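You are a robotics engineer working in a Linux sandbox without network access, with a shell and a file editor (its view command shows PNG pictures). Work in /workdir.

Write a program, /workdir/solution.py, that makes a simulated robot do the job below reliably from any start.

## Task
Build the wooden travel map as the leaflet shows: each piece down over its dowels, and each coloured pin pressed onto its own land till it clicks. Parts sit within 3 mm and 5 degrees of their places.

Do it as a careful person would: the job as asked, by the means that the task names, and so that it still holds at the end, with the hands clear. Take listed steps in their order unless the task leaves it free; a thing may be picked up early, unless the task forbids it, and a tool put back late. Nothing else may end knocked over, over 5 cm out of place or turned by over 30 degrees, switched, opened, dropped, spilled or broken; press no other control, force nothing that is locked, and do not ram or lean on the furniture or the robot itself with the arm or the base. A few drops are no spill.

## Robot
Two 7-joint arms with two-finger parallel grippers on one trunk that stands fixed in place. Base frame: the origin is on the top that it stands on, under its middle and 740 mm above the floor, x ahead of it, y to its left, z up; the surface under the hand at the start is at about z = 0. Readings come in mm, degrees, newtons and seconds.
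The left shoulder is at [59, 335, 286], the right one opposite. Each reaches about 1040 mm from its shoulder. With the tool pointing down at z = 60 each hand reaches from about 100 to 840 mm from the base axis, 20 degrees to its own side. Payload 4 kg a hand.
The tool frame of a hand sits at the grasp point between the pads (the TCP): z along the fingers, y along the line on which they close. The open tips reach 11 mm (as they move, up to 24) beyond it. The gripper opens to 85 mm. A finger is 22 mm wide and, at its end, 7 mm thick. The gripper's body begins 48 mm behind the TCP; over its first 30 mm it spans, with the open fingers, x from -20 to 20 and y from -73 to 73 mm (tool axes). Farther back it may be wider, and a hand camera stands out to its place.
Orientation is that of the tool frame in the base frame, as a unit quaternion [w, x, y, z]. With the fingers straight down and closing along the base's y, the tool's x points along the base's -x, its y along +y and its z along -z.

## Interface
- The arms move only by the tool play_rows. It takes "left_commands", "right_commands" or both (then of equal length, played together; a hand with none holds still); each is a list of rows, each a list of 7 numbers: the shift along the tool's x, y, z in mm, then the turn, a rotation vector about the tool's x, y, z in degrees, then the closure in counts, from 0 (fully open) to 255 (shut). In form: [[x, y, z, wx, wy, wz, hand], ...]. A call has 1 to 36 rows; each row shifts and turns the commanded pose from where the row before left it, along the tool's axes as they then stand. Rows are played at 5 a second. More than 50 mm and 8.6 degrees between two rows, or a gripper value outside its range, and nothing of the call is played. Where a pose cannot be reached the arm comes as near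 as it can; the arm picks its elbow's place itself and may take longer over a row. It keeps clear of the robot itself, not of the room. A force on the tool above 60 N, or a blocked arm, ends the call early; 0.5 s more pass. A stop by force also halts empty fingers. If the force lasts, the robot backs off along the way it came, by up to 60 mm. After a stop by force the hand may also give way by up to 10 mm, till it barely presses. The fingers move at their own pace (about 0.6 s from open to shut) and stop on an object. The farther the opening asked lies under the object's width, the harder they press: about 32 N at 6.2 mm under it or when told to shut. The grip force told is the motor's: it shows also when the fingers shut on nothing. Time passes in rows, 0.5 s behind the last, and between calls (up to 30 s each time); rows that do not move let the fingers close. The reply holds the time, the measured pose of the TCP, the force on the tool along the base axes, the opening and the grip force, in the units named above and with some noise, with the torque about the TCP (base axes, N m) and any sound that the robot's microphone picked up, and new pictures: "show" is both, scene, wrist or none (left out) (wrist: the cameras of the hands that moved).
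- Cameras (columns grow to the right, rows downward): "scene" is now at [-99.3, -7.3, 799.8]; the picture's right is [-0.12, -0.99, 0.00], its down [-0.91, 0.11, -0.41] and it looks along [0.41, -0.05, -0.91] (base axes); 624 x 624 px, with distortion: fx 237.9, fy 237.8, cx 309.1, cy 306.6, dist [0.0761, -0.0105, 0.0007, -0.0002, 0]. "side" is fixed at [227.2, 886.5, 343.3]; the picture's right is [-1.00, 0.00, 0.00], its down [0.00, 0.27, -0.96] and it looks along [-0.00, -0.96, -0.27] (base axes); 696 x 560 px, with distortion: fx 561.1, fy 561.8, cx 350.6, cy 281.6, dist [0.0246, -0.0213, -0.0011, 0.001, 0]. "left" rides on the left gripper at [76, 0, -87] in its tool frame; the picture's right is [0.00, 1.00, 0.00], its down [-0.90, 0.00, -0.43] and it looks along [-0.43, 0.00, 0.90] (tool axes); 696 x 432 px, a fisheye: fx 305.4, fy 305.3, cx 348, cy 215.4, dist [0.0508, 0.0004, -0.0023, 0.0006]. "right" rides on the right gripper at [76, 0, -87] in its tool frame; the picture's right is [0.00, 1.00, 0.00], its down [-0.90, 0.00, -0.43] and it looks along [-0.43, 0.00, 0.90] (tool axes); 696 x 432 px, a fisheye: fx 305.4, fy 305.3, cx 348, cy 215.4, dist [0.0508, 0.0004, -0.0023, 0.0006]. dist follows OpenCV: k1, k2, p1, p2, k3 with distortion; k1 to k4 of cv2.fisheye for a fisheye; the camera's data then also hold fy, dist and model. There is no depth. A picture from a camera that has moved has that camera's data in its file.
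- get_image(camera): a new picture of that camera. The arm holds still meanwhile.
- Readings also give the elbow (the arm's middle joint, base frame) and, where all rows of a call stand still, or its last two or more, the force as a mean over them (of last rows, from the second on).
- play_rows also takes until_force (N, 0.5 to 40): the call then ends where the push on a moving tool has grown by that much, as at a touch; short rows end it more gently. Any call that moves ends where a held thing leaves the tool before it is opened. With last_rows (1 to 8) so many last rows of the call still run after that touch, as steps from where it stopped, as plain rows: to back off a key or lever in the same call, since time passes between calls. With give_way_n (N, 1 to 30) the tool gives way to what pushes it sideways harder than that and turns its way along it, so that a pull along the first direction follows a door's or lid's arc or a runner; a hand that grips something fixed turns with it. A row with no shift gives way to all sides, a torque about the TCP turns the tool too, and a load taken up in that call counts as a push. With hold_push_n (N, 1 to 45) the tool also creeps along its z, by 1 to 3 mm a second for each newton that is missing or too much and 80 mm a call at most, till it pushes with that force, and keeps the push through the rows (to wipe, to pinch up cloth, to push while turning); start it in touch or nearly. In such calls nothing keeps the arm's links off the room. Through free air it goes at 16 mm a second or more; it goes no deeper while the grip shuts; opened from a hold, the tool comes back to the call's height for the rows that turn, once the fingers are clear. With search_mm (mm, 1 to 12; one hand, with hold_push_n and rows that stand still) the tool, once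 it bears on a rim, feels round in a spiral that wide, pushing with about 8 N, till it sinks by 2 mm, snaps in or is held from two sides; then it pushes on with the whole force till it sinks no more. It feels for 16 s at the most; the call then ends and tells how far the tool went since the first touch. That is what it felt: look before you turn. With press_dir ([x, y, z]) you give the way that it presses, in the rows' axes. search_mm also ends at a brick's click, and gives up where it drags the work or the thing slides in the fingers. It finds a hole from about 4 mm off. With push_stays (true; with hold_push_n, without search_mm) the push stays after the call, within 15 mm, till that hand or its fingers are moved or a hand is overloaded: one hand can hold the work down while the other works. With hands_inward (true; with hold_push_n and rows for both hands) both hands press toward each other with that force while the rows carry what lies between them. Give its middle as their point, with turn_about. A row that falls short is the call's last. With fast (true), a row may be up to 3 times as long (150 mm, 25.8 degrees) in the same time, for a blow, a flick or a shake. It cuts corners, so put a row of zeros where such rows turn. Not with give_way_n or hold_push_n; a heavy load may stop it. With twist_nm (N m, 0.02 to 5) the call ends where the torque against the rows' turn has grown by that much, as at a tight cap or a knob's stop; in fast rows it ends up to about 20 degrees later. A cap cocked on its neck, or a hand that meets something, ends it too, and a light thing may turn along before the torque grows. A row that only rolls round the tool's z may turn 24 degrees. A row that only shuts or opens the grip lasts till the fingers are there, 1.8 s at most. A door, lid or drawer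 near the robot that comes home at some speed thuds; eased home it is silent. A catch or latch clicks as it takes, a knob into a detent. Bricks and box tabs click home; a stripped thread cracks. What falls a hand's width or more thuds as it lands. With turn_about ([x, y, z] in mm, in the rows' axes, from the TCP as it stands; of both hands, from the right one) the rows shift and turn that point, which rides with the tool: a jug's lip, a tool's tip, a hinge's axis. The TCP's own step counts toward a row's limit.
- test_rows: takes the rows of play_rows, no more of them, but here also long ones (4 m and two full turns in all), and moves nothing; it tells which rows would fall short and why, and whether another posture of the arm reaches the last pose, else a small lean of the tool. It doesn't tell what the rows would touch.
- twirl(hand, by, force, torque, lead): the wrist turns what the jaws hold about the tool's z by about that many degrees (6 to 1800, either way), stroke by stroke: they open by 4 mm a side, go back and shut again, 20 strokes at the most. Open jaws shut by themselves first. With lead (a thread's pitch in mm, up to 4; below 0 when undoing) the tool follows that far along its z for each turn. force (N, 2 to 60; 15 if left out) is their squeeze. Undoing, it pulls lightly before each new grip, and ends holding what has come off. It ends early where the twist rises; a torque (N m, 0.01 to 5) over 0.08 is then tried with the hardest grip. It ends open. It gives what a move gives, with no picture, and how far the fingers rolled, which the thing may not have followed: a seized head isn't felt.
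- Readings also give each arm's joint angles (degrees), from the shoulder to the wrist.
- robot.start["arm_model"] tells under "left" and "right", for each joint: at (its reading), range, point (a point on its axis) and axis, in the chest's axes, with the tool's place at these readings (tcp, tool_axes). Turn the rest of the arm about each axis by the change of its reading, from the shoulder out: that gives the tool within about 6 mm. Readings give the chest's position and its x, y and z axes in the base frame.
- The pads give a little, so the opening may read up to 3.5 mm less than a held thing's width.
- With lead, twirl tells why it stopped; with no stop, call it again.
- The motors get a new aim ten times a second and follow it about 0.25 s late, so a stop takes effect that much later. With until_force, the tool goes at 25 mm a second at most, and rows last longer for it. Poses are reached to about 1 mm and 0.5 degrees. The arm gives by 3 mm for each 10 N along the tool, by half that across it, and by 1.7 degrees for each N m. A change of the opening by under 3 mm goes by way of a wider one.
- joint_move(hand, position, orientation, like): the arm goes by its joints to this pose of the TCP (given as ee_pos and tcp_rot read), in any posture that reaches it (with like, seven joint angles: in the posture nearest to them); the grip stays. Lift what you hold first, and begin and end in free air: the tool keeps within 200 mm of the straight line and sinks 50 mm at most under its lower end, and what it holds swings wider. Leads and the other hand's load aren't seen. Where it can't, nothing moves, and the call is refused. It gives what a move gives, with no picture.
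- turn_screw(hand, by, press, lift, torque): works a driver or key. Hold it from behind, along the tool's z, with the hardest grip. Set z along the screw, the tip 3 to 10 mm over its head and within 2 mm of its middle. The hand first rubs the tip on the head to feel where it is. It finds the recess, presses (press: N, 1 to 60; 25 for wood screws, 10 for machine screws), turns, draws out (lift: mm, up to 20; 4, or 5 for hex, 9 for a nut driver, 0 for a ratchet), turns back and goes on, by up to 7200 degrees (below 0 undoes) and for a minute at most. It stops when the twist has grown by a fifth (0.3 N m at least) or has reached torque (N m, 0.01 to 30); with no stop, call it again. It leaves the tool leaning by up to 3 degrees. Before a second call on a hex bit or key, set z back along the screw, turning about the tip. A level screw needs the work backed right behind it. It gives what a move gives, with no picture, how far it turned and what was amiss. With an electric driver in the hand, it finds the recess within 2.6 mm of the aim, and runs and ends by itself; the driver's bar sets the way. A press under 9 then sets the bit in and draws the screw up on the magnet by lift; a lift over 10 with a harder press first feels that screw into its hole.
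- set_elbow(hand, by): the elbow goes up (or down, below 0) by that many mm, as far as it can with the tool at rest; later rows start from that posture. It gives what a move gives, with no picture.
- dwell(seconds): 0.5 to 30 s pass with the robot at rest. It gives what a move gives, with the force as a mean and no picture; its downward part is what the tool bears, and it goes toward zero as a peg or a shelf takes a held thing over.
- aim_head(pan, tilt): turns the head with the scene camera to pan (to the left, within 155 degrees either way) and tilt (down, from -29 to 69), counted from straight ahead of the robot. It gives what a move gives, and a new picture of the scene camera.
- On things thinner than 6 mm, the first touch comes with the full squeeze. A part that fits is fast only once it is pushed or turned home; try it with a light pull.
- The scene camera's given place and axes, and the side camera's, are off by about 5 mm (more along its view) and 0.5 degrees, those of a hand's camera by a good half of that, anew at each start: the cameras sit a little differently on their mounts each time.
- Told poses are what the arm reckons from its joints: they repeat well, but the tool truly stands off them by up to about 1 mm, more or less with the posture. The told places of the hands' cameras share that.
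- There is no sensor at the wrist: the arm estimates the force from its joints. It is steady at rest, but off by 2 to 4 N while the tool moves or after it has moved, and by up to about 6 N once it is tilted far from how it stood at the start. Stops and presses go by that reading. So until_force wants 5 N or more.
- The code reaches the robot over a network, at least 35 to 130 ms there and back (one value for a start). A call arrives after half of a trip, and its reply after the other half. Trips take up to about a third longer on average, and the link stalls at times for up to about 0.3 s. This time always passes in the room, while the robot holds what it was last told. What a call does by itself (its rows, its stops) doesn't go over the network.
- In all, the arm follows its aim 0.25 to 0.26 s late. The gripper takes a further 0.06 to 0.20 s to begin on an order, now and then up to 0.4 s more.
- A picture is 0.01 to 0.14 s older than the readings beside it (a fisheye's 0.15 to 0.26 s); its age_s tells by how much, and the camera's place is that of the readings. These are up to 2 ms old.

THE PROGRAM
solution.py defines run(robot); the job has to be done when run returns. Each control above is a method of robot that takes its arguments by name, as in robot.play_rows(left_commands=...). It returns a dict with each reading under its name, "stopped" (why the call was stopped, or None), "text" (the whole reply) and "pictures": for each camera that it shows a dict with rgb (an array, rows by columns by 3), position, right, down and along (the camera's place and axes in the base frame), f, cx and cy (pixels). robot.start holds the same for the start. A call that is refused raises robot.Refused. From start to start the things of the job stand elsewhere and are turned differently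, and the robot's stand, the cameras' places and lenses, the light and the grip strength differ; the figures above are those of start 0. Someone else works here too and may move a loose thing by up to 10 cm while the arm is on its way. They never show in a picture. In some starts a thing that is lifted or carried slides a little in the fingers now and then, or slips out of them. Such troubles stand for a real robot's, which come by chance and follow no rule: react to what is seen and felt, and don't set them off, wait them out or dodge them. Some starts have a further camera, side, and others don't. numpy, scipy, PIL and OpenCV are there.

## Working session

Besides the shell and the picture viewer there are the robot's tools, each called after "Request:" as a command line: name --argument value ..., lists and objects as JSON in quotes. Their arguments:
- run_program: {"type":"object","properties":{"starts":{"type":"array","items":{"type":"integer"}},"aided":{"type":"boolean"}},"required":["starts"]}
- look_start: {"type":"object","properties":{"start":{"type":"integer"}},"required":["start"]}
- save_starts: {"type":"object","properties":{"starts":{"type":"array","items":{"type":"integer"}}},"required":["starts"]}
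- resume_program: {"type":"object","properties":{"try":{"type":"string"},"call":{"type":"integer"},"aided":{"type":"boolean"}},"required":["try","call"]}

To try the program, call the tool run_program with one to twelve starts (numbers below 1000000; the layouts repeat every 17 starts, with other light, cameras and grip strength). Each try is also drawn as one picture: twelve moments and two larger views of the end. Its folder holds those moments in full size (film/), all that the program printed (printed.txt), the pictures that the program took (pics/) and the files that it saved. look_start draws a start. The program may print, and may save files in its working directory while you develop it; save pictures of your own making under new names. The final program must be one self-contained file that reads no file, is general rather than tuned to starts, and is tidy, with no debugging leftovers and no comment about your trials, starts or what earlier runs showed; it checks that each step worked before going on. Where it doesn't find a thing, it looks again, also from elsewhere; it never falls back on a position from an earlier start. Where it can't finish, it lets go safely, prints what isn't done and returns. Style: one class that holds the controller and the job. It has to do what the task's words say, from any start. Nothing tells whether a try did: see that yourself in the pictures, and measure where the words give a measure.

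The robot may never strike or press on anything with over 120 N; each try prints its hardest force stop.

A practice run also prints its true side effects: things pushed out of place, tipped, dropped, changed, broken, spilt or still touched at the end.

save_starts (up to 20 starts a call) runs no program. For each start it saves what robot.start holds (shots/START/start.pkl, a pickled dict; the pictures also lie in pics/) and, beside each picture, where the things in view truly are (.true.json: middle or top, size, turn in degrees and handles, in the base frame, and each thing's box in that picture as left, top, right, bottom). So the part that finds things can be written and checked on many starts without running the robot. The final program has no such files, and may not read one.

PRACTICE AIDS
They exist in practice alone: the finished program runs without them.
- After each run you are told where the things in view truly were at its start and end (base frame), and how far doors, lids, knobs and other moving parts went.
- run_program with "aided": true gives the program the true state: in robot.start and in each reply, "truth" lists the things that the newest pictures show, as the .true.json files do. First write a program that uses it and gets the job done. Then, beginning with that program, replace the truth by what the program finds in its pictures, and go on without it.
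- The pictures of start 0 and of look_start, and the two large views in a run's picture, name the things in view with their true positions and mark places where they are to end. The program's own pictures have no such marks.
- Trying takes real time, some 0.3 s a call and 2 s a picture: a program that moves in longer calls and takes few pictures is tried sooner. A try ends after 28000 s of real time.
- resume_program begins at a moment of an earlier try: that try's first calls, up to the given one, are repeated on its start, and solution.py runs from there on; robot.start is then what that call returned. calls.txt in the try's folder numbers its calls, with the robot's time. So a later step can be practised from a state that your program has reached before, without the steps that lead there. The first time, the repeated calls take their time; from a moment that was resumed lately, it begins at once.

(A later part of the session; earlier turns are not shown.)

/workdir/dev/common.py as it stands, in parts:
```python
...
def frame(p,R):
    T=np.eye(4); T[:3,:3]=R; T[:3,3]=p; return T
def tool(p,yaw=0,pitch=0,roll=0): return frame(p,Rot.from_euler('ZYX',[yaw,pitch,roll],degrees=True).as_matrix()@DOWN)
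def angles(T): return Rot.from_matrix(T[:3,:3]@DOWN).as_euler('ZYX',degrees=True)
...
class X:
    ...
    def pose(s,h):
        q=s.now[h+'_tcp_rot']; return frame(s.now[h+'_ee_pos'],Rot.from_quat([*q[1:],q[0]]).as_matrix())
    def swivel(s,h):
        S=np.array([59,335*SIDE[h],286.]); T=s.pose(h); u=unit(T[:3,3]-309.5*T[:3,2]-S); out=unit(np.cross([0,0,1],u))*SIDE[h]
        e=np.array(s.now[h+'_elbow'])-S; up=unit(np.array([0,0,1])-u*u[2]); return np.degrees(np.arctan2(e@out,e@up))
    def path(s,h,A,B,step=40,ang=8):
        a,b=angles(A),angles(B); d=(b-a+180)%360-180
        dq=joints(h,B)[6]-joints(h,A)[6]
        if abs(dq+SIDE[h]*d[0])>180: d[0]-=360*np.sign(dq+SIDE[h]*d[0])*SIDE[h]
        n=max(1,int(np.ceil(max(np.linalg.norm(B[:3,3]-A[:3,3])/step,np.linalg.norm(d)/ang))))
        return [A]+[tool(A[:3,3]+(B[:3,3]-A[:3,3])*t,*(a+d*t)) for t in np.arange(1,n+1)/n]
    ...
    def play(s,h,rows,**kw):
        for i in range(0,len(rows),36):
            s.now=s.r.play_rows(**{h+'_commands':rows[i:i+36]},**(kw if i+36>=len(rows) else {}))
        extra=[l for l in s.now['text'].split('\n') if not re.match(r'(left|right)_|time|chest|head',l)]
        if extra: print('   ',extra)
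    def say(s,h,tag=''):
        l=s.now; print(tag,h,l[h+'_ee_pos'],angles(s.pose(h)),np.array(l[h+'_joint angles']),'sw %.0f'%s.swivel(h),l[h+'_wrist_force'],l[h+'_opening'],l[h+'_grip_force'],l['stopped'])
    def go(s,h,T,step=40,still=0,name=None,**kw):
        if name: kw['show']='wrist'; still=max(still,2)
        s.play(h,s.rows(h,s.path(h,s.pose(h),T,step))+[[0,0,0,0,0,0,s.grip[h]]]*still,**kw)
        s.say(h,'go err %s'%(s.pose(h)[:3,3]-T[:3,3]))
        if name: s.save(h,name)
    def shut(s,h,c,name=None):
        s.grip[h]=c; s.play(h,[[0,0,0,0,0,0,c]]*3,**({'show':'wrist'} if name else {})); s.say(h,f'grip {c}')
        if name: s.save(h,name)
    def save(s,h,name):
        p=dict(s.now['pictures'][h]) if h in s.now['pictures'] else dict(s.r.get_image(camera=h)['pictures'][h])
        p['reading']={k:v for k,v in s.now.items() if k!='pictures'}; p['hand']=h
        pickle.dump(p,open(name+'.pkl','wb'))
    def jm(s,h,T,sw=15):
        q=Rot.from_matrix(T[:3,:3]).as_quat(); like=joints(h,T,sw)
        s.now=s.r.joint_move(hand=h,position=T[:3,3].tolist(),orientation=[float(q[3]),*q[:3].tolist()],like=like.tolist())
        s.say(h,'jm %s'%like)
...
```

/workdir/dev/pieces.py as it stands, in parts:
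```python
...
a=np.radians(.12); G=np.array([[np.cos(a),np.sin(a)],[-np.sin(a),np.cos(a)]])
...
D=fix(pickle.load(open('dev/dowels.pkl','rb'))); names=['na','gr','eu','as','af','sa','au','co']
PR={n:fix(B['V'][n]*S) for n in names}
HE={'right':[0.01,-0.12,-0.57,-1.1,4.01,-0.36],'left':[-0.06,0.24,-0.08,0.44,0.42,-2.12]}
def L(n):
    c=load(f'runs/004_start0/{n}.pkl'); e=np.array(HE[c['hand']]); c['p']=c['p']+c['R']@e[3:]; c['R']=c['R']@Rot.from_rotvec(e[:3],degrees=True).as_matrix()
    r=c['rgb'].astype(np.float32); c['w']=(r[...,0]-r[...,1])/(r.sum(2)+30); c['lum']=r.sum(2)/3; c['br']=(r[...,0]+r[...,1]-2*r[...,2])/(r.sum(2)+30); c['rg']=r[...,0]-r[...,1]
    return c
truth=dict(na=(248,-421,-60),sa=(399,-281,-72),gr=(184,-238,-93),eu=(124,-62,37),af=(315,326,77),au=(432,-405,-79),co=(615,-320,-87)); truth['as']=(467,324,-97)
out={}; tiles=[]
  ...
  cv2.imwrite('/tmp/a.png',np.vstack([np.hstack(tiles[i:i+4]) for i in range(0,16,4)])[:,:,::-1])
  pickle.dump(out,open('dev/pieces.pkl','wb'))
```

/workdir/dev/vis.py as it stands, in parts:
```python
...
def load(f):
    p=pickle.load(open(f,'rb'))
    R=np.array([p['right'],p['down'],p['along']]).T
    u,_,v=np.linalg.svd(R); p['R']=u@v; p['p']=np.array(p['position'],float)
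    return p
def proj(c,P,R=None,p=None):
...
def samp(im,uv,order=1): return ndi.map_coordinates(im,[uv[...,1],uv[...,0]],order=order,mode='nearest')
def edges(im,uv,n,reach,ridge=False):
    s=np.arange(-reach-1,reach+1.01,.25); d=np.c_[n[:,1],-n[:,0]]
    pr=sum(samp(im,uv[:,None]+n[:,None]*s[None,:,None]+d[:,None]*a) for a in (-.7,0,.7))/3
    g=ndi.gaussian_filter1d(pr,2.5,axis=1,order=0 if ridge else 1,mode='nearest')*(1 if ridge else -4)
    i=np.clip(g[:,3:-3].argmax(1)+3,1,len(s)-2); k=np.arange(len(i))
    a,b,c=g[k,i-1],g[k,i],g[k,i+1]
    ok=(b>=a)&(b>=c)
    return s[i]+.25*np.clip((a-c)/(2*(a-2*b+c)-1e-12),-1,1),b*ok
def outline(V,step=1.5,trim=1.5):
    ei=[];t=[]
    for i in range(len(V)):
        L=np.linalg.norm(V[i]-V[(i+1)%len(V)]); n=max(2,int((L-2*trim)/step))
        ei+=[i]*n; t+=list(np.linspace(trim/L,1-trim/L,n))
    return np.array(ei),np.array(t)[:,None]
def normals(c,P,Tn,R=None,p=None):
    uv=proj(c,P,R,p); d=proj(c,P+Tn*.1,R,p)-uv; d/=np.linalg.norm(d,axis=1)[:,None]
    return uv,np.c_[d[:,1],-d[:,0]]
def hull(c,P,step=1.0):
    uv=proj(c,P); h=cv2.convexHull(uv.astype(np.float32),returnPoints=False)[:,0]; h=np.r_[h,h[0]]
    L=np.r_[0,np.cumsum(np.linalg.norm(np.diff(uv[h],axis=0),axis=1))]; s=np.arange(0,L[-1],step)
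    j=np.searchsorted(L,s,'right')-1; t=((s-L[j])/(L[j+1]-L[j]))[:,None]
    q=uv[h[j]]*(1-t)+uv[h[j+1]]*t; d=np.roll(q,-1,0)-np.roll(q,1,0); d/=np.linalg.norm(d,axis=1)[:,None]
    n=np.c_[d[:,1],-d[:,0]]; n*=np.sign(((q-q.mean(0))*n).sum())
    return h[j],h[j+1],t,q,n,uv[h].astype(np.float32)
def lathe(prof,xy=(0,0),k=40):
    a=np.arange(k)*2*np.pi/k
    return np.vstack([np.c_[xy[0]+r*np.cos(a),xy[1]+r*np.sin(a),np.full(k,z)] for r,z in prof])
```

View /tmp/a.png

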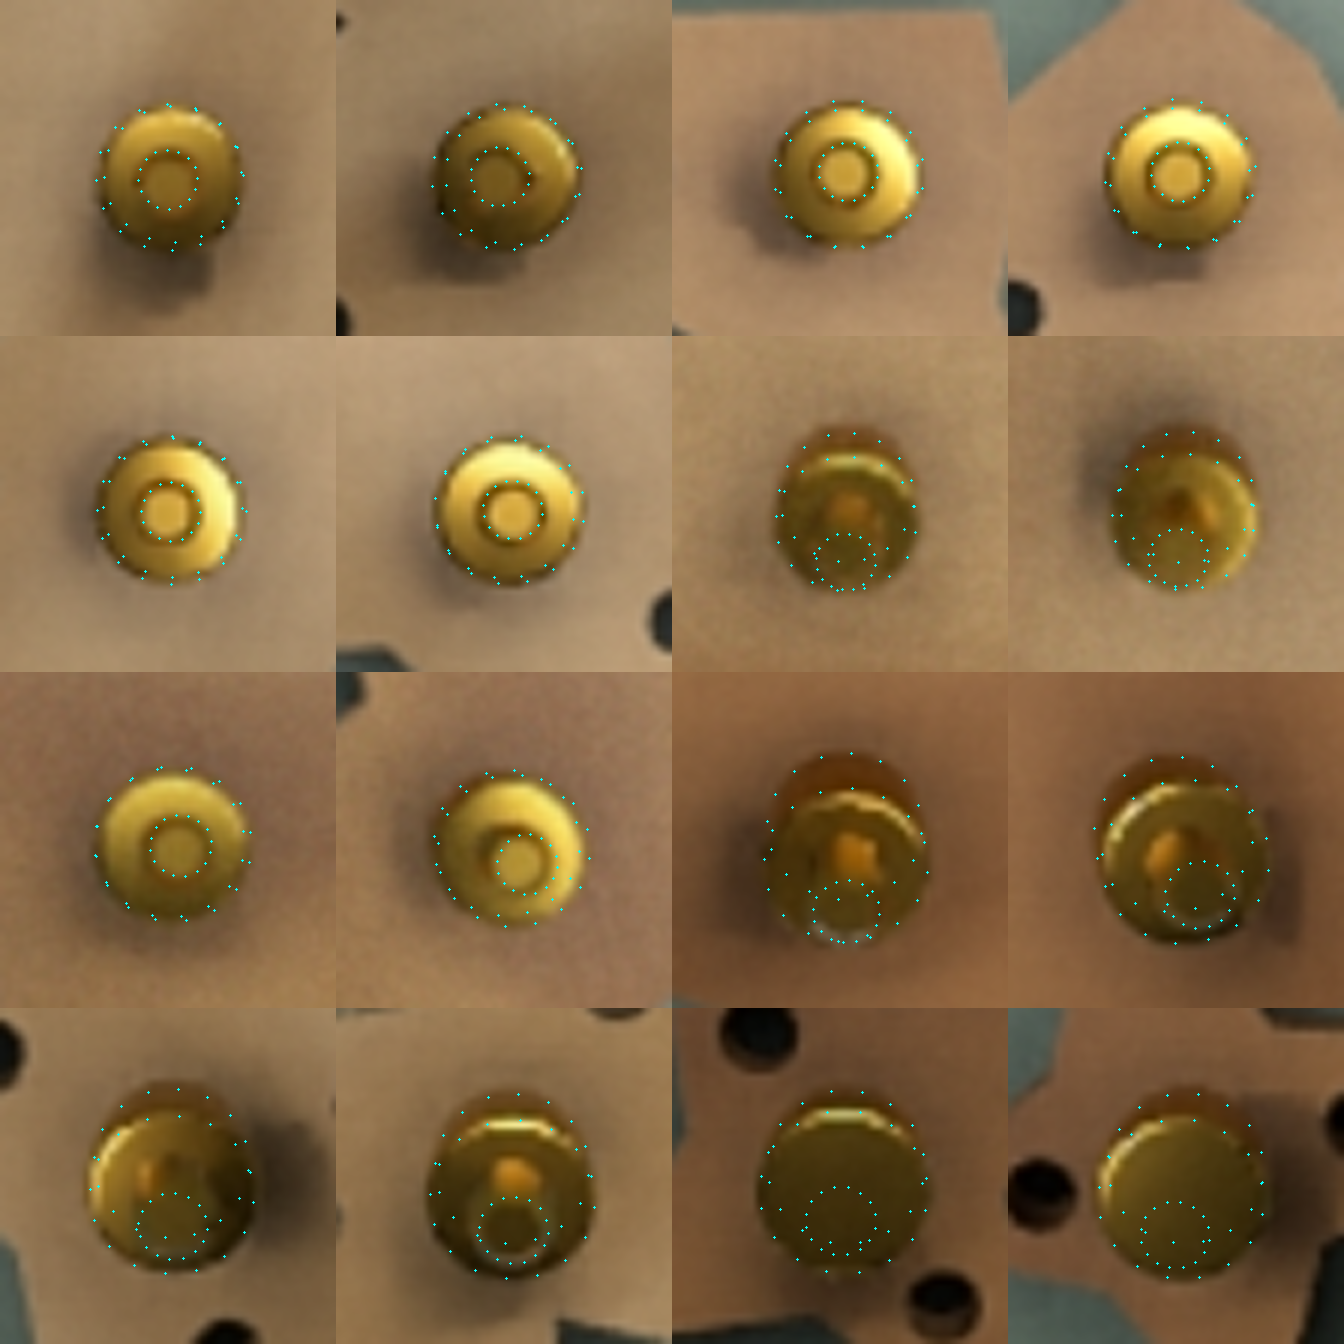

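```bash
cd /workdir; cat > /tmp/t.py <<'EOF'
import sys; sys.path.insert(0,'dev')
from pieces import *
np.set_printoptions(precision=0,suppress=True,linewidth=200)
def show(n,x,y,r=35):
    c=L(n); return cv2.resize(c['rgb'][y-r:y+r,x-r:x+r],(560,560),interpolation=cv2.INTER_NEAREST)
c=L('gr0'); m=c['w']>.05
print(c['rgb'][160,280:330].T)
c=L('as0'); print(c['rgb'][60:110,348].T)
cv2.imwrite('/tmp/a.png',np.vstack([np.hstack([show('au0',360,130),show('as0',330,90),show('sa0',330,100)]),np.hstack([show('pu0',350,160),show('gn0',350,160),show('ye0',350,160)])])[:,:,::-1])
EOF
python3 /tmp/t.py
```

```text
[[114 113 111 110 108 107 106 102  99  95  93  90  88  84  77  68  61  57  62 101 148 177 181 181 178 179 179 180 179 180 179 179 178 176 173 172 173 172 174 173 172 170 168 167 165 164 159 155 151
  146]
 [131 130 128 125 124 123 121 117 114 110 106 102  99  95  86  77  69  63  61  89 125 146 146 146 143 143 143 144 142 145 143 143 142 140 139 138 139 137 138 138 138 137 134 134 132 130 126 123 120
  116]
 [117 115 114 111 110 110 109 105 102  98  94  92  89  86  78  69  62  56  50  70  96 110 106 104 103 103 104 104 102 104 104 105 104 102 102 100 100 100 102 102 102 101  99 100  98  97  94  92  90
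   88]]
[[109 106 109 108 110 117 145 167 172 174 175 175 171 171 172 172 169 171 165 166 167 167 164 163 163 160 155 160 160 159 157 160 156 155 155 158 158 159 162 159 156 159 161 165 164 165 165 165 166
  164]
 [127 125 125 123 120 119 134 143 143 143 144 144 140 140 139 140 138 138 135 134 131 130 127 127 128 126 121 125 124 123 123 124 121 119 120 121 122 123 124 122 119 124 126 127 129 131 129 130 132
  130]
 [115 112 113 112 107 101 108 112 105 103 104 104 101 102 101 100 100  99  95  95  94  93  89  90  90  87  83  85  85  84  84  85  83  81  83  83  84  85  87  84  81  86  88  88  90  91  90  92  92
   90]]
```

View /tmp/a.png

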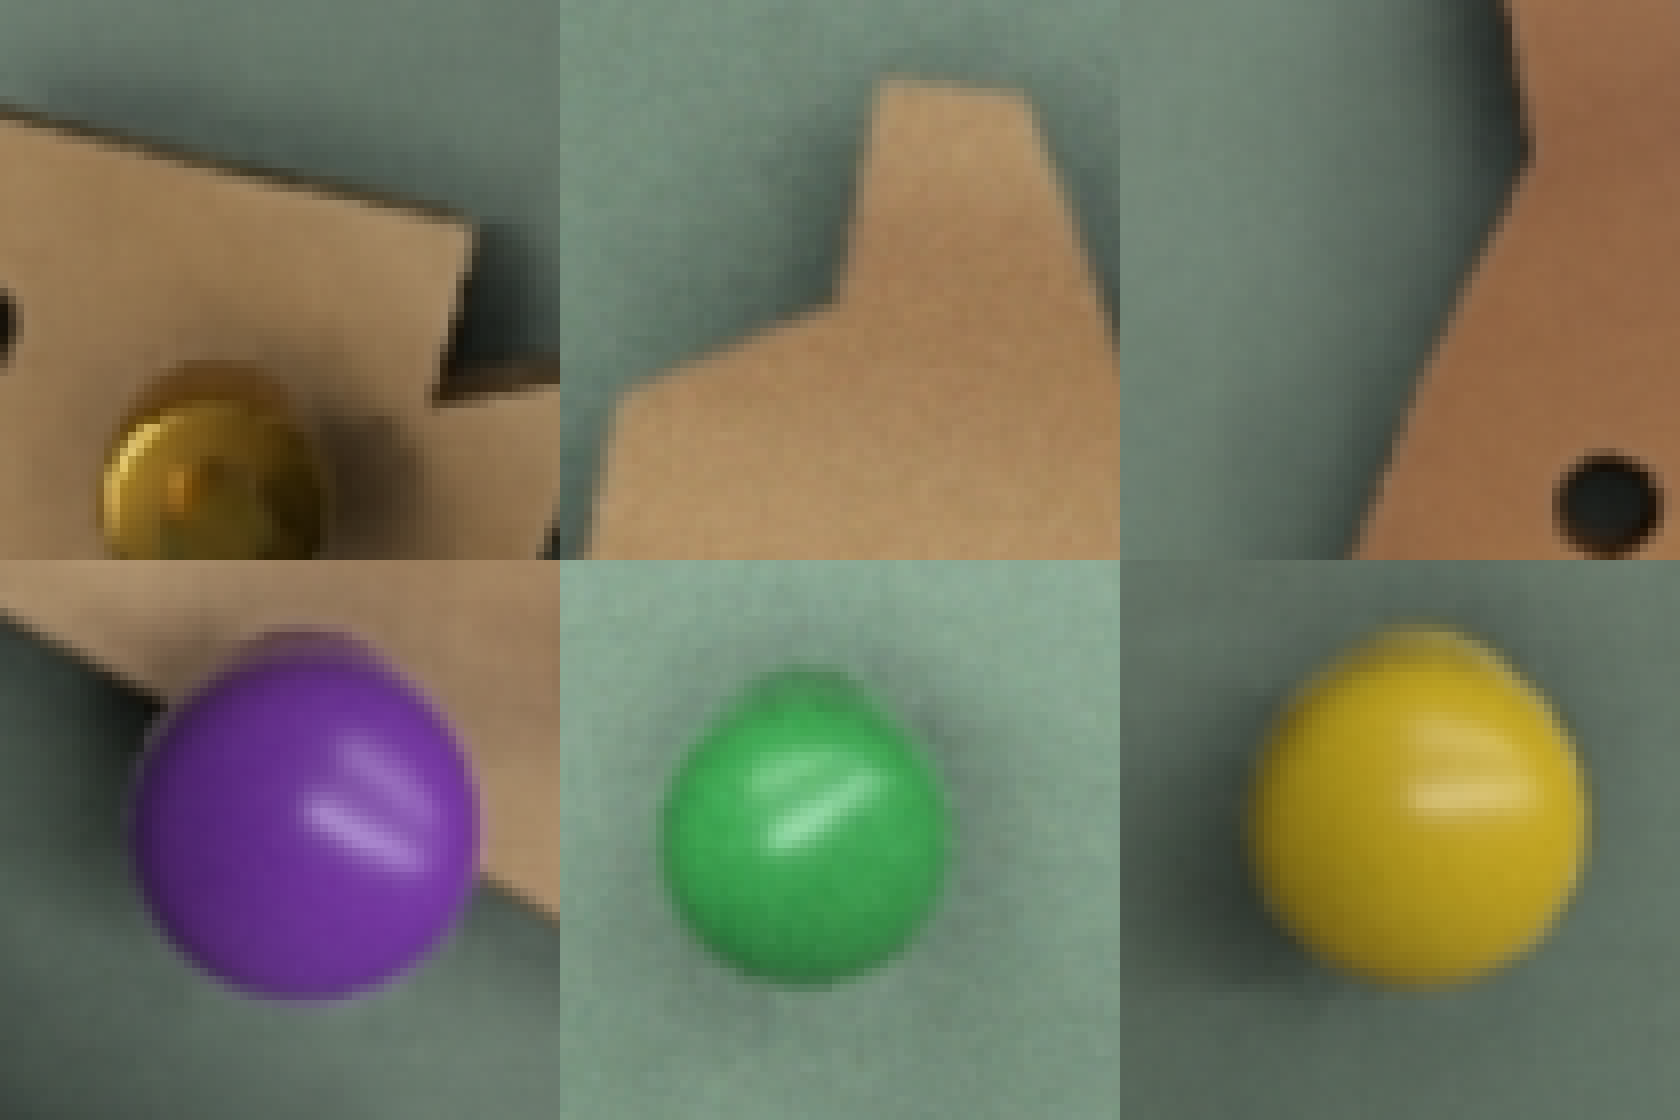

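```bash
cd /workdir; cat > dev/pieces2.py <<'EOF'
import sys; sys.path.insert(0,'dev')
from pieces import *
old=pickle.load(open('dev/pieces.pkl','rb')); out={}; tiles=[]
for k,n in enumerate(names):
    V=PR[n]*(400/394.3,240/235.9); ctr=(V.max(0)+V.min(0))/2; V=V-ctr; H=D[2*k:2*k+2]-ctr
    vs=[L(f'{n}{j}') for j in range(3)]; ei,t=outline(V)
    for c in vs: c['top']=c['rgb'][...,0]-.4*c['rgb'][...,1].astype(np.float32); c['bl']=c['rgb'][...,2]-.25*c['rgb'][...,0].astype(np.float32)
    def place(z,P): return Rot.from_euler('z',z[2],degrees=True).apply(P)+[z[0],z[1],0]
    z=np.r_[truth[n],8.5,0,1,np.zeros(6)]
    def pts(z,j,V): return place(z,np.c_[(V[ei]*(1-t)+V[(ei+1)%len(V)]*t)*z[5],np.full(len(ei),z[3])])+np.r_[z[6+2*j:8+2*j],0]
    T2=V[(ei+1)%len(V)]-V[ei]; T2=np.c_[T2/np.linalg.norm(T2,axis=1)[:,None],np.zeros(len(T2))]
    for reach in (6,3,2,1.5):
        M=[]
        for j,c in enumerate(vs):
            Rz=Rot.from_euler('z',z[2],degrees=True)
            uv,nn=normals(c,pts(z,j,V),Rz.apply(T2)); o,s=edges(c['top'],uv,nn,reach); ok=(s>3)&(samp(c['lum'],uv+nn*8)>35)
            M.append((ok,uv+nn*o[:,None],nn))
        res=lambda z,V=V:np.concatenate([((proj(c,pts(z,j,V))-q)*nn).sum(1)[ok]+z[4] for j,(c,(ok,q,nn)) in enumerate(zip(vs,M))]+[z[6:]*.3,[(z[5]-1)*1e4]])
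        r=least_squares(res,z,loss='soft_l1',f_scale=.3); z=r.x
    r2=least_squares(lambda v:np.r_[res(z,V+v.reshape(-1,2)),v*.3],np.zeros(V.size),loss='soft_l1',f_scale=.3); dv=r2.x.reshape(-1,2)
    print(n,'pose',z[:3],'T,grow px',z[3:5],'view',z[6:],'res %.2f %.2f'%(np.median(abs(r.fun)),np.median(abs(r2.fun))),'dv max %.2f'%abs(dv).max())
    hs=[]
    for h in H:
        x=np.r_[h,3.2]
        for reach in (3,2):
            M=[]
            for j,c in enumerate(vs):
                P=lambda x,j:place(z,lathe([(x[2],z[3])],x[:2]))+np.r_[z[6+2*j:8+2*j],0]
                a_,b_,t_,q,nn,_=hull(c,P(x,j)); o,s=edges(-c['top'],q,nn,reach); M.append((a_,b_,t_,q+nn*o[:,None],nn,s>4))
            x=least_squares(lambda x:np.concatenate([((proj(c,P(x,j)[a_]*(1-t_)+P(x,j)[b_]*t_)-q)*nn).sum(1)[ok] for j,(c,(a_,b_,t_,q,nn,ok)) in enumerate(zip(vs,M))]),x,loss='cauchy',f_scale=.3).x
        hs.append(np.r_[x[:2]-h,x[2]])
    x=np.r_[old[n]['K']-ctr,6,20.5]
    for reach in (3,2,2):
        M=[]
        P=lambda x,j:place(z,lathe([(x[2],z[3]),(x[2],x[3])],x[:2]))+np.r_[z[6+2*j:8+2*j],0]
        for j,c in enumerate(vs):
            a_,b_,t_,q,nn,_=hull(c,P(x,j)); o,s=edges(-c['bl'],q,nn,reach); M.append((a_,b_,t_,q+nn*o[:,None],nn,s>2))
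        x=least_squares(lambda x:np.concatenate([((proj(c,P(x,j)[a_]*(1-t_)+P(x,j)[b_]*t_)-q)*nn).sum(1)[ok] for j,(c,(a_,b_,t_,q,nn,ok)) in enumerate(zip(vs,M))]+[[(x[3]-20.3)*.5]]),x,loss='cauchy',f_scale=.4).x
    print('    holes',*hs,'knob',x[2:],x[:2]+ctr,'vs',old[n]['K'])
    out[n]=dict(V=V+dv+ctr,H=H+ctr,K=x[:2]+ctr,print=PR[n],holes=np.array(hs))
pickle.dump(out,open('dev/pieces2.pkl','wb'))
EOF
time python3 dev/pieces2.py
```

```text
na pose [ 248.73 -420.94  -59.79] T,grow px [8.73 0.3 ] view [ 0.01  0.05  0.33  0.04 -0.34 -0.09] res 0.16 0.10 dv max 0.32
    holes [0.31 0.2  3.01] [0.31 0.02 3.06] knob [ 6.67 20.14] [-113.99   37.31] vs [-114.03   37.21]
gr pose [ 184.91 -237.77  -93.02] T,grow px [5.91 0.9 ] view [ 0.04  0.08 -0.08 -0.02  0.04 -0.05] res 0.10 0.06 dv max 0.28
    holes [-0.21  0.31  3.06] [0.44 0.22 3.08] knob [ 6.95 16.94] [-44.98  83.54] vs [-45.13  83.26]
eu pose [125.02 -61.49  37.41] T,grow px [8.92 0.31] view [ 0.15  0.17  0.22 -0.02 -0.4  -0.14] res 0.12 0.06 dv max 0.31
    holes [0.09 0.11 3.04] [0.31 0.11 3.06] knob [ 6.79 20.09] [33.38 58.73] vs [33.28 58.81]
as pose [466.96 323.6  -96.71] T,grow px [8.73 0.32] view [-0.21 -0.13  0.01 -0.27  0.19  0.43] res 0.13 0.08 dv max 0.46
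    holes [-0.04  0.    2.93] [0.25 0.19 2.95] knob [ 6.17 20.84] [112.75  44.9 ] vs [112.68  44.84]
af pose [315.13 325.41  77.09] T,grow px [8.98 0.26] view [-0.09 -0.11 -0.01 -0.08  0.1   0.2 ] res 0.13 0.08 dv max 0.31
    holes [0.1  0.06 2.94] [ 0.01 -0.04  2.96] knob [ 6.77 20.27] [ 27.78 -10.09] vs [27.99 -9.64]
sa pose [ 399.61 -281.44  -71.62] T,grow px [ 9.84 -0.09] view [-0.1   0.08  0.08  0.14  0.03 -0.22] res 0.15 0.11 dv max 0.47
    holes [ 0.15 -0.05  3.07] [0.2  0.09 3.03] knob [ 6.3  20.93] [-60.7  -42.23] vs [-60.82 -41.95]
au pose [ 431.99 -404.94  -79.22] T,grow px [8.16 0.61] view [-0.02 -0.36  0.35  0.1  -0.32  0.26] res 0.13 0.09 dv max 0.57
    holes [-0.17  0.01  3.08] [ 0.29 -0.09  3.1 ] knob [ 6.2 21.6] [154.99 -60.15] vs [154.79 -60.27]
co pose [ 614.27 -319.31  -86.62] T,grow px [16.95 -1.03] view [-0.27  0.25  1.54  0.75 -0.7  -1.56] res 0.15 0.09 dv max 0.32
    holes [ 0.3  -0.58  2.91] [0.33 0.69 2.9 ] knob [ 5.89 28.5 ] [-144.77  -60.25] vs [-144.89  -60.17]
real	0m2.129s
user	0m2.988s
sys	0m0.044s
```

```bash
cd /workdir; sed -i 's/\[z\[6:\]\*.3,\[(z\[5\]-1)\*1e4\]\]/[z[6:]*.3,[(z[5]-1)*1e4,(z[3]-9)*1e3]]/; s/\[\[(x\[3\]-20.3)\*.5\]\]/[[(x[3]-20.6)*50]]/' dev/pieces2.py; python3 dev/pieces2.py | cut -c1-150; cat > dev/pin.py <<'EOF'
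import sys; sys.path.insert(0,'dev')
from pieces import *
def L2(f,h='right'):
    c=load(f); e=np.array(HE[h]); c['p']=c['p']+c['R']@e[3:]; c['R']=c['R']@Rot.from_rotvec(e[:3],degrees=True).as_matrix(); return c
# rectify onto the vertical plane through the pin's axis
tiles=[]
d=pickle.load(open('shots/0/start.pkl','rb'))
for f,xy,z0 in [('runs/002_start0/part1.pkl',(312,-271),0),('runs/002_start0/part0.pkl',(283,-315),0),('runs/002_start0/part1.pkl',(271,-186),6),('runs/002_start0/part0.pkl',(246,1),6),('runs/002_start0/part3.pkl',(312,-271),0),('runs/002_start0/part1.pkl',(283,-315),0)]:
    c=L2(f); prof=[(7,0),(7,9),(7.3,13),(9,17.5),(9.5,21),(9,24),(7.2,26.4),(4,27.7),(0,28)]
    xy=np.array(xy,float)
    P=lathe(prof,xy,60)+(0,0,z0); uv=proj(c,P); u=uv.mean(0).round().astype(int); r=36
    im=cv2.resize(cv2.getRectSubPix(c['rgb'],(2*r+1,2*r+1),tuple(map(float,u))),None,fx=7,fy=7,interpolation=cv2.INTER_CUBIC)
    m=np.zeros(im.shape[:2],np.uint8)
    for i in range(len(prof)-1): cv2.fillConvexPoly(m,cv2.convexHull(((uv[i*60:i*60+120]-u+r+.5)*7).astype(np.int32)),255)
    im2=im.copy(); cv2.drawContours(im2,cv2.findContours(m,cv2.RETR_LIST,cv2.CHAIN_APPROX_NONE)[0],-1,(0,255,255),1); tiles.append(im2)
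cv2.imwrite('/tmp/a.png',np.vstack([np.hstack(tiles[:3]),np.hstack(tiles[3:])])[:,:,::-1])
EOF
python3 dev/pin.py
```

```text
na pose [ 248.71 -420.95  -59.76] T,grow px [9.   0.23] view [ 0.02  0.05  0.33  0.04 -0.35 -0.09] res 0.17 0.10 dv max 0.28
    holes [0.36 0.18 3.01] [0.27 0.02 3.05] knob [ 6.66 20.6 ] [-114.01   37.33] vs [-114.03   37.21]
gr pose [ 184.89 -237.67  -92.86] T,grow px [9.   0.34] view [ 0.05  0.08 -0.08 -0.09  0.02  0.  ] res 0.11 0.06 dv max 0.45
    holes [0.18 0.23 3.01] [0.21 0.07 3.03] knob [ 6.8 20.6] [-44.96  83.65] vs [-45.13  83.26]
eu pose [125.01 -61.5   37.41] T,grow px [9.   0.29] view [ 0.15  0.17  0.22 -0.02 -0.4  -0.14] res 0.13 0.06 dv max 0.31
    holes [0.1  0.11 3.04] [0.3  0.1  3.06] knob [ 6.77 20.6 ] [33.36 58.72] vs [33.28 58.81]
as pose [466.94 323.57 -96.71] T,grow px [9.   0.22] view [-0.27 -0.11  0.01 -0.31  0.26  0.45] res 0.13 0.08 dv max 0.46
    holes [0.01 0.04 2.92] [0.18 0.17 2.95] knob [ 6.2 20.6] [112.7   44.95] vs [112.68  44.84]
af pose [315.13 325.41  77.09] T,grow px [9.   0.26] view [-0.09 -0.11 -0.01 -0.08  0.1   0.2 ] res 0.13 0.08 dv max 0.31
    holes [0.1  0.06 2.94] [ 0.01 -0.03  2.96] knob [ 6.76 20.6 ] [ 27.75 -10.1 ] vs [27.99 -9.64]
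sa pose [ 399.7  -281.48  -71.62] T,grow px [9.   0.15] view [ 0.06  0.13  0.09  0.01 -0.15 -0.14] res 0.16 0.10 dv max 0.38
    holes [0.07 0.06 3.09] [ 0.17 -0.06  3.05] knob [ 6.3 20.6] [-60.72 -42.24] vs [-60.82 -41.95]
au pose [ 432.01 -404.87  -79.16] T,grow px [9.   0.41] view [ 0.04 -0.24  0.15  0.14 -0.19  0.09] res 0.15 0.08 dv max 0.45
    holes [-0.07  0.06  3.07] [ 0.2  -0.06  3.08] knob [ 6.16 22.33] [155.   -60.15] vs [154.79 -60.27]
co pose [ 615.1  -320.21  -86.64] T,grow px [9.   0.29] view [ 0.17  0.25  0.06 -0.25 -0.23 -0.  ] res 0.19 0.08 dv max 0.43
    holes [0.31 0.24 3.07] [0.35 0.03 3.06] knob [ 6.2  21.46] [-144.76  -60.24] vs [-144.89  -60.17]
```

View /tmp/a.png

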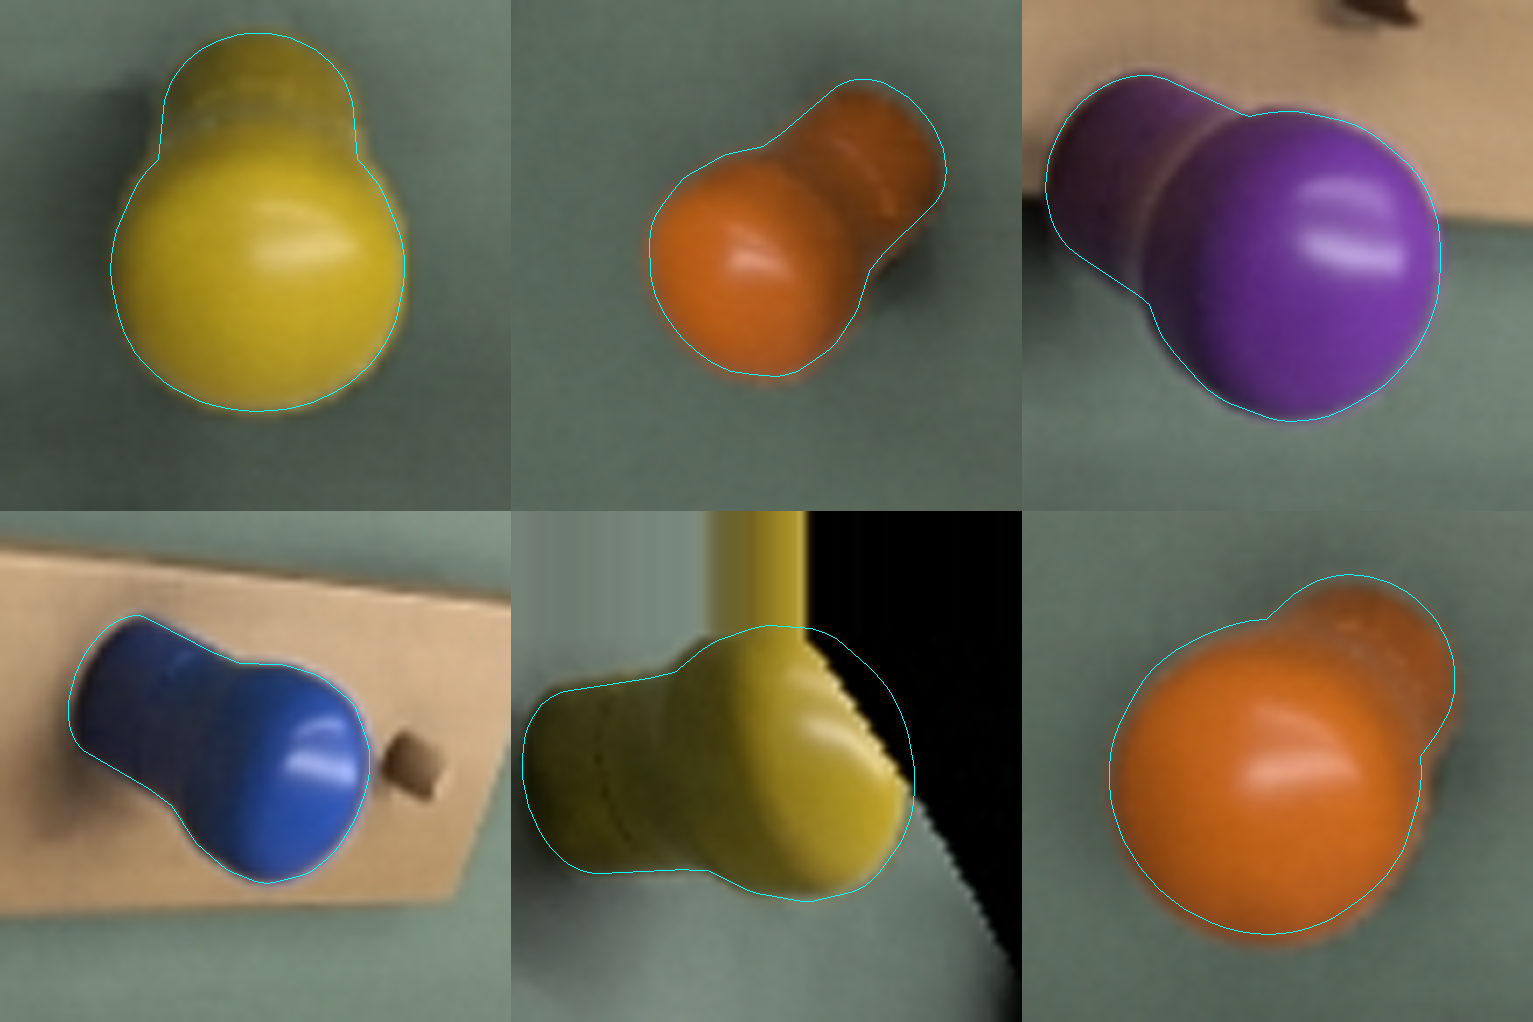

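```bash
cd /workdir; python3 - <<'EOF'
import re
s=open('dev/common.py').read()
s=s.replace("r'(left|right)_|time|chest|head'","r'(left|right)(_| joints)|time|chest|head'").replace("print('   ',extra)","print('   ',[e[:300] for e in extra])")
s=s.replace("print(tag,h,l[h+'_ee_pos'],angles(s.pose(h)),np.array(l[h+'_joint angles']),'sw %.0f'%s.swivel(h),l[h+'_wrist_force'],l[h+'_opening'],l[h+'_grip_force'],l['stopped'])","print(tag,l[h+'_ee_pos'],angles(s.pose(h)).round(1),l[h+'_wrist_force'],l[h+'_opening'],l[h+'_grip_force'])")
s=s.replace("s.say(h,'go err %s'%(s.pose(h)[:3,3]-T[:3,3]))","(s.say(h,'go err %s'%(s.pose(h)[:3,3]-T[:3,3]).round(1)) if kw else 0)")
open('dev/common.py','w').write(s)
import pickle,numpy as np
P=pickle.load(open('dev/pieces2.pkl','rb')); V=P['au']['V']; print((V.max(0)+V.min(0))/2,P['au']['K'])
EOF
cat dev/common.py > solution.py; cat >> solution.py <<'EOF'
def run(robot):
    x=X(robot); h='right'
    x.jm('left',tool((330,480,250),90))
    x.jm('right',tool((330,-480,250),-90))
    B=frame((423.05,-15,15),Rot.from_euler('z',-89.61,degrees=True).as_matrix())
    K=(B@[155,-60.15,0,1])[:2]
    x.go(h,tool((432,-404.9,110),-30)); x.shut(h,165)
    x.go(h,tool((432,-404.9,35.5),-30),name='a0'); x.shut(h,255,'a1')
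    G=x.pose(h); off=np.array([432.0,-404.8])-G[:2,3]; ax=G[:2,0]; off=ax*(off@ax); gz=G[2,3]; gy=angles(G)[0]
    x.go(h,tool((432,-404.9,90),-30),name='a2')
    yaw=gy-89.61+79.16
    T=lambda d,z,K=K,off=off:tool((*(K-off+d),z),yaw)
    x.go(h,T(0,90)); x.go(h,T(0,gz+26),name='a3')
    for d in [(3,0),(2,0),(1.5,0),(0,1.5),(0,1),(0,0)]:
        print('offset',d)
        x.go(h,T(np.array(d),gz+26),still=2,show='none')
        x.go(h,T(np.array(d),gz+11),step=3,until_force=8)
        print('   height',x.pose(h)[2,3]-gz-15)
        if d!=(0,0): x.play(h,[[0,0,-12,0,0,0,255]])
    x.save(h,'a4')
    x.shut(h,175,'a5'); x.go(h,T(0,110),name='a6')
    # pin
    p=np.array([271.3,-186])
    x.go(h,tool((*p,110),0)); x.shut(h,150)
    x.go(h,tool((*p,6+34),0),name='p0'); x.shut(h,255,'p1')
    G=x.pose(h); off=p-G[:2,3]; ax=G[:2,0]; off=ax*(off@ax); gz=G[2,3]-6; yaw=0
    x.go(h,tool((*p,110),0),name='p2')
    x.go(h,T(0,110,K,off)); x.go(h,T(0,gz+47,K,off),name='p3')
    for d in [(3,0),(2,0),(0,1.5),(0,1),(0,0)]:
        print('offset',d)
        x.go(h,T(np.array(d),gz+47,K,off),name='p4_%d_%d'%(d[0]*10,d[1]*10))
        x.go(h,T(np.array(d),gz+33,K,off),step=3,until_force=6)
        print('   height',x.pose(h)[2,3]-gz-36)
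        if x.pose(h)[2,3]-gz-36<5: break
        x.play(h,[[0,0,-8,0,0,0,255]])
    for i in range(10):
        x.play(h,[[0,0,1.5,0,0,0,255]]+[[0,0,0,0,0,0,255]]*2); x.say(h,'push %.1f'%(x.pose(h)[2,3]-gz-36))
    x.save(h,'p5')
    x.play(h,[[0,0,-15,0,0,0,255]]); x.say(h,'back')
    x.play(h,[[0,0,-5,0,0,0,255]]*2,until_force=8); x.say(h,'pull'); x.save(h,'p6')
    x.play(h,[[0,0,5,0,0,0,255]]*3,until_force=8); x.say(h,'push')
    x.shut(h,150); x.go(h,T(0,130,K,off),name='p7')
EOF
```

```text
[155.23440859 -60.09992845] [155.00495972 -60.14851862]
```

Request:
run_program --starts '[0]'

```text
start 0: the program ran to its end; ended at 78 s after 58 calls; force stops 0; side effects: none; picture: runs/005_start0/film.png
truly, at the start (base frame, mm): map board middle [422.0, -15.0, 12.0], turned -90.0 degrees; north america piece middle [248.0, -421.0, 15.0], turned -60.0 degrees; south america piece middle [399.0, -281.0, 15.0], turned -72.0 degrees; greenland piece middle [184.0, -238.0, 15.0], turned -93.0 degrees; europe piece middle [124.0, -62.0, 15.0], turned 37.0 degrees; africa piece middle [315.0, 326.0, 15.0], turned 77.0 degrees; asia piece middle [467.0, 324.0, 15.0], turned -97.0 degrees; australia piece middle [432.0, -405.0, 15.0], turned -79.0 degrees; compass rose middle [615.0, -320.0, 11.0], turned -87.0 degrees; red map pin middle [168.0, 233.0, 14.0], turned 0.0 degrees; yellow map pin middle [312.0, -271.0, 14.0], turned -6.0 degrees; white map pin middle [206.0, 280.0, 14.0], turned 135.0 degrees; blue map pin middle [246.0, 1.0, 20.0], turned 119.0 degrees; green map pin middle [232.0, 135.0, 14.0], turned -55.0 degrees; orange map pin middle [283.0, -315.0, 14.0], turned -4.0 degrees; purple map pin middle [271.0, -186.0, 20.0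], turned -79.0 degrees
truly, at the end (base frame, mm): map board middle [422.0, -15.0, 12.0], turned -90.0 degrees; north america piece middle [248.0, -421.0, 15.0], turned -60.0 degrees; south america piece middle [399.0, -281.0, 15.0], turned -72.0 degrees; greenland piece middle [184.0, -238.0, 15.0], turned -93.0 degrees; europe piece middle [124.0, -62.0, 15.0], turned 37.0 degrees; africa piece middle [315.0, 326.0, 15.0], turned 77.0 degrees; asia piece middle [467.0, 324.0, 15.0], turned -97.0 degrees; australia piece middle [364.0, -170.0, 30.0], turned -90.0 degrees; compass rose middle [615.0, -320.0, 11.0], turned -87.0 degrees; red map pin middle [168.0, 233.0, 14.0], turned 0.0 degrees; yellow map pin middle [312.0, -271.0, 14.0], turned -6.0 degrees; white map pin middle [206.0, 280.0, 14.0], turned 135.0 degrees; blue map pin middle [246.0, 1.0, 20.0], turned 119.0 degrees; green map pin middle [232.0, 135.0, 14.0], turned -55.0 degrees; orange map pin middle [283.0, -315.0, 14.0], turned -4.0 degrees; purple map pin middle [364.0, -170.0, 50.0], turned -79.0 degrees
    0.1] [1.1, -0.4, -0.2] 26.9 0.1
go err [ 0.2 -0.2  0.2] [364.1, -170.6, 110.2] [-41.    0.    0.1] [0.9, -0.1, -1.5] 26.9 0.0
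grip 150 [271.6, -186.3, 110.1] [ 0.3  0.2 -0.1] [-0.7, -0.9, 0.2] 34.7 0.1
go err [-0.4  0.1  0.3] [270.9, -185.9, 40.3] [-0.2 -0.1  0.2] [0.9, -0.5, 0.8] 34.7 0.1
grip 255 [270.9, -185.9, 40.3] [-0.2 -0.1  0.2] [1.0, -0.6, 1.3] 18.7 32.5
go err [ 0.6  0.6 -0.3] [271.9, -185.4, 109.7] [ 0.3  0.1 -0.3] [0.8, -0.4, -0.7] 18.7 31.3
go err [-0.7  0.4  0.7] [362.9, -170.0, 82.0] [ 0.3 -0.2  0.1] [1.0, -1.1, -0.6] 18.7 32.2
offset (3, 0)
go err [ 1.  -0.2 -0.3] [367.6, -170.6, 81.0] [-0.2 -0.2  0.1] [0.1, -1.1, 0.5] 18.7 31.7
    ["stopped in row 4 (right hand): the force on the tool changed by as much as was asked; the commanded pose now lies on the row's line, as far along as the tool got"]
go err [-0.3  0.   8.4] [366.3, -170.4, 75.7] [-0.2  0.2 -0.2] [1.3, -0.9, 0.8] 18.7 31.4
   height 5.400000000000006
offset (2, 0)
go err [ 0.3 -0.4 -0.2] [365.9, -170.8, 81.1] [0.3 0.1 0.3] [0.9, -0.1, 0.2] 18.7 31.6
    ["stopped in row 4 (right hand): the force on the tool changed by as much as was asked; the commanded pose now lies on the row's line, as far along as the tool got"]
go err [ 0.4 -0.2  7.9] [366.0, -170.6, 75.2] [ 0.2  0.1 -0.2] [-0.2, -0.9, -0.2] 18.7 32.1
   height 4.900000000000006
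push 4.6 [366.0, -170.5, 74.9] [ 0.2  0.1 -0.2] [-0.4, -1.2, 2.4] 18.7 31.6
push 4.6 [366.0, -170.5, 74.9] [ 0.2  0.1 -0.2] [-0.8, -1.7, 5.9] 18.7 31.8
push 2.9 [365.9, -170.5, 73.2] [ 0.2  0.  -0.3] [0.5, -2.2, 6.9] 18.7 31.6
push 1.6 [366.0, -170.3, 71.9] [ 0.2  0.1 -0.2] [-0.9, -2.1, 7.3] 18.7 32.1
    ['heard: snap']
push 0.4 [365.8, -170.5, 70.7] [ 0.2  0.  -0.3] [-0.7, -2.3, 9.0] 18.7 31.6
push 0.3 [365.8, -170.4, 70.6] [ 0.2  0.  -0.3] [-1.4, -3.0, 12.5] 18.7 32.0
push 0.2 [365.8, -170.4, 70.5] [ 0.2  0.  -0.3] [-1.4, -3.1, 16.4] 18.7 31.9
push 0.1 [365.8, -170.3, 70.4] [ 0.2 -0.1 -0.5] [-1.5, -3.5, 18.5] 18.7 31.9
push -0.4 [365.6, -170.0, 69.9] [ 0.2 -0.1 -0.2] [-2.4, -3.9, 22.7] 18.7 31.7
push -1.6 [365.7, -169.6, 68.7] [ 0.2 -0.1 -0.2] [-2.1, -4.0, 23.8] 18.7 31.9
back [365.5, -169.9, 75.2] [-0.2  0.1 -0.2] [1.0, -0.8, -0.5] 18.7 31.9
pull [365.9, -170.0, 85.7] [-0.2 -0.  -0.2] [0.6, 1.0, -1.1] 18.7 31.1
push [365.8, -170.3, 70.0] [-0.2  0.1 -0.2] [1.1, -0.2, 1.3] 18.7 31.6
grip 150 [365.8, -170.3, 70.0] [-0.2  0.1 -0.2] [0.8, -0.2, 1.5] 35.4 0.0
go err [-0.6 -0.4  0.4] [363.0, -170.8, 130.4] [ 0.2 -0.3 -0. ] [0.1, 0.9, -0.3] 35.4 0.1
```

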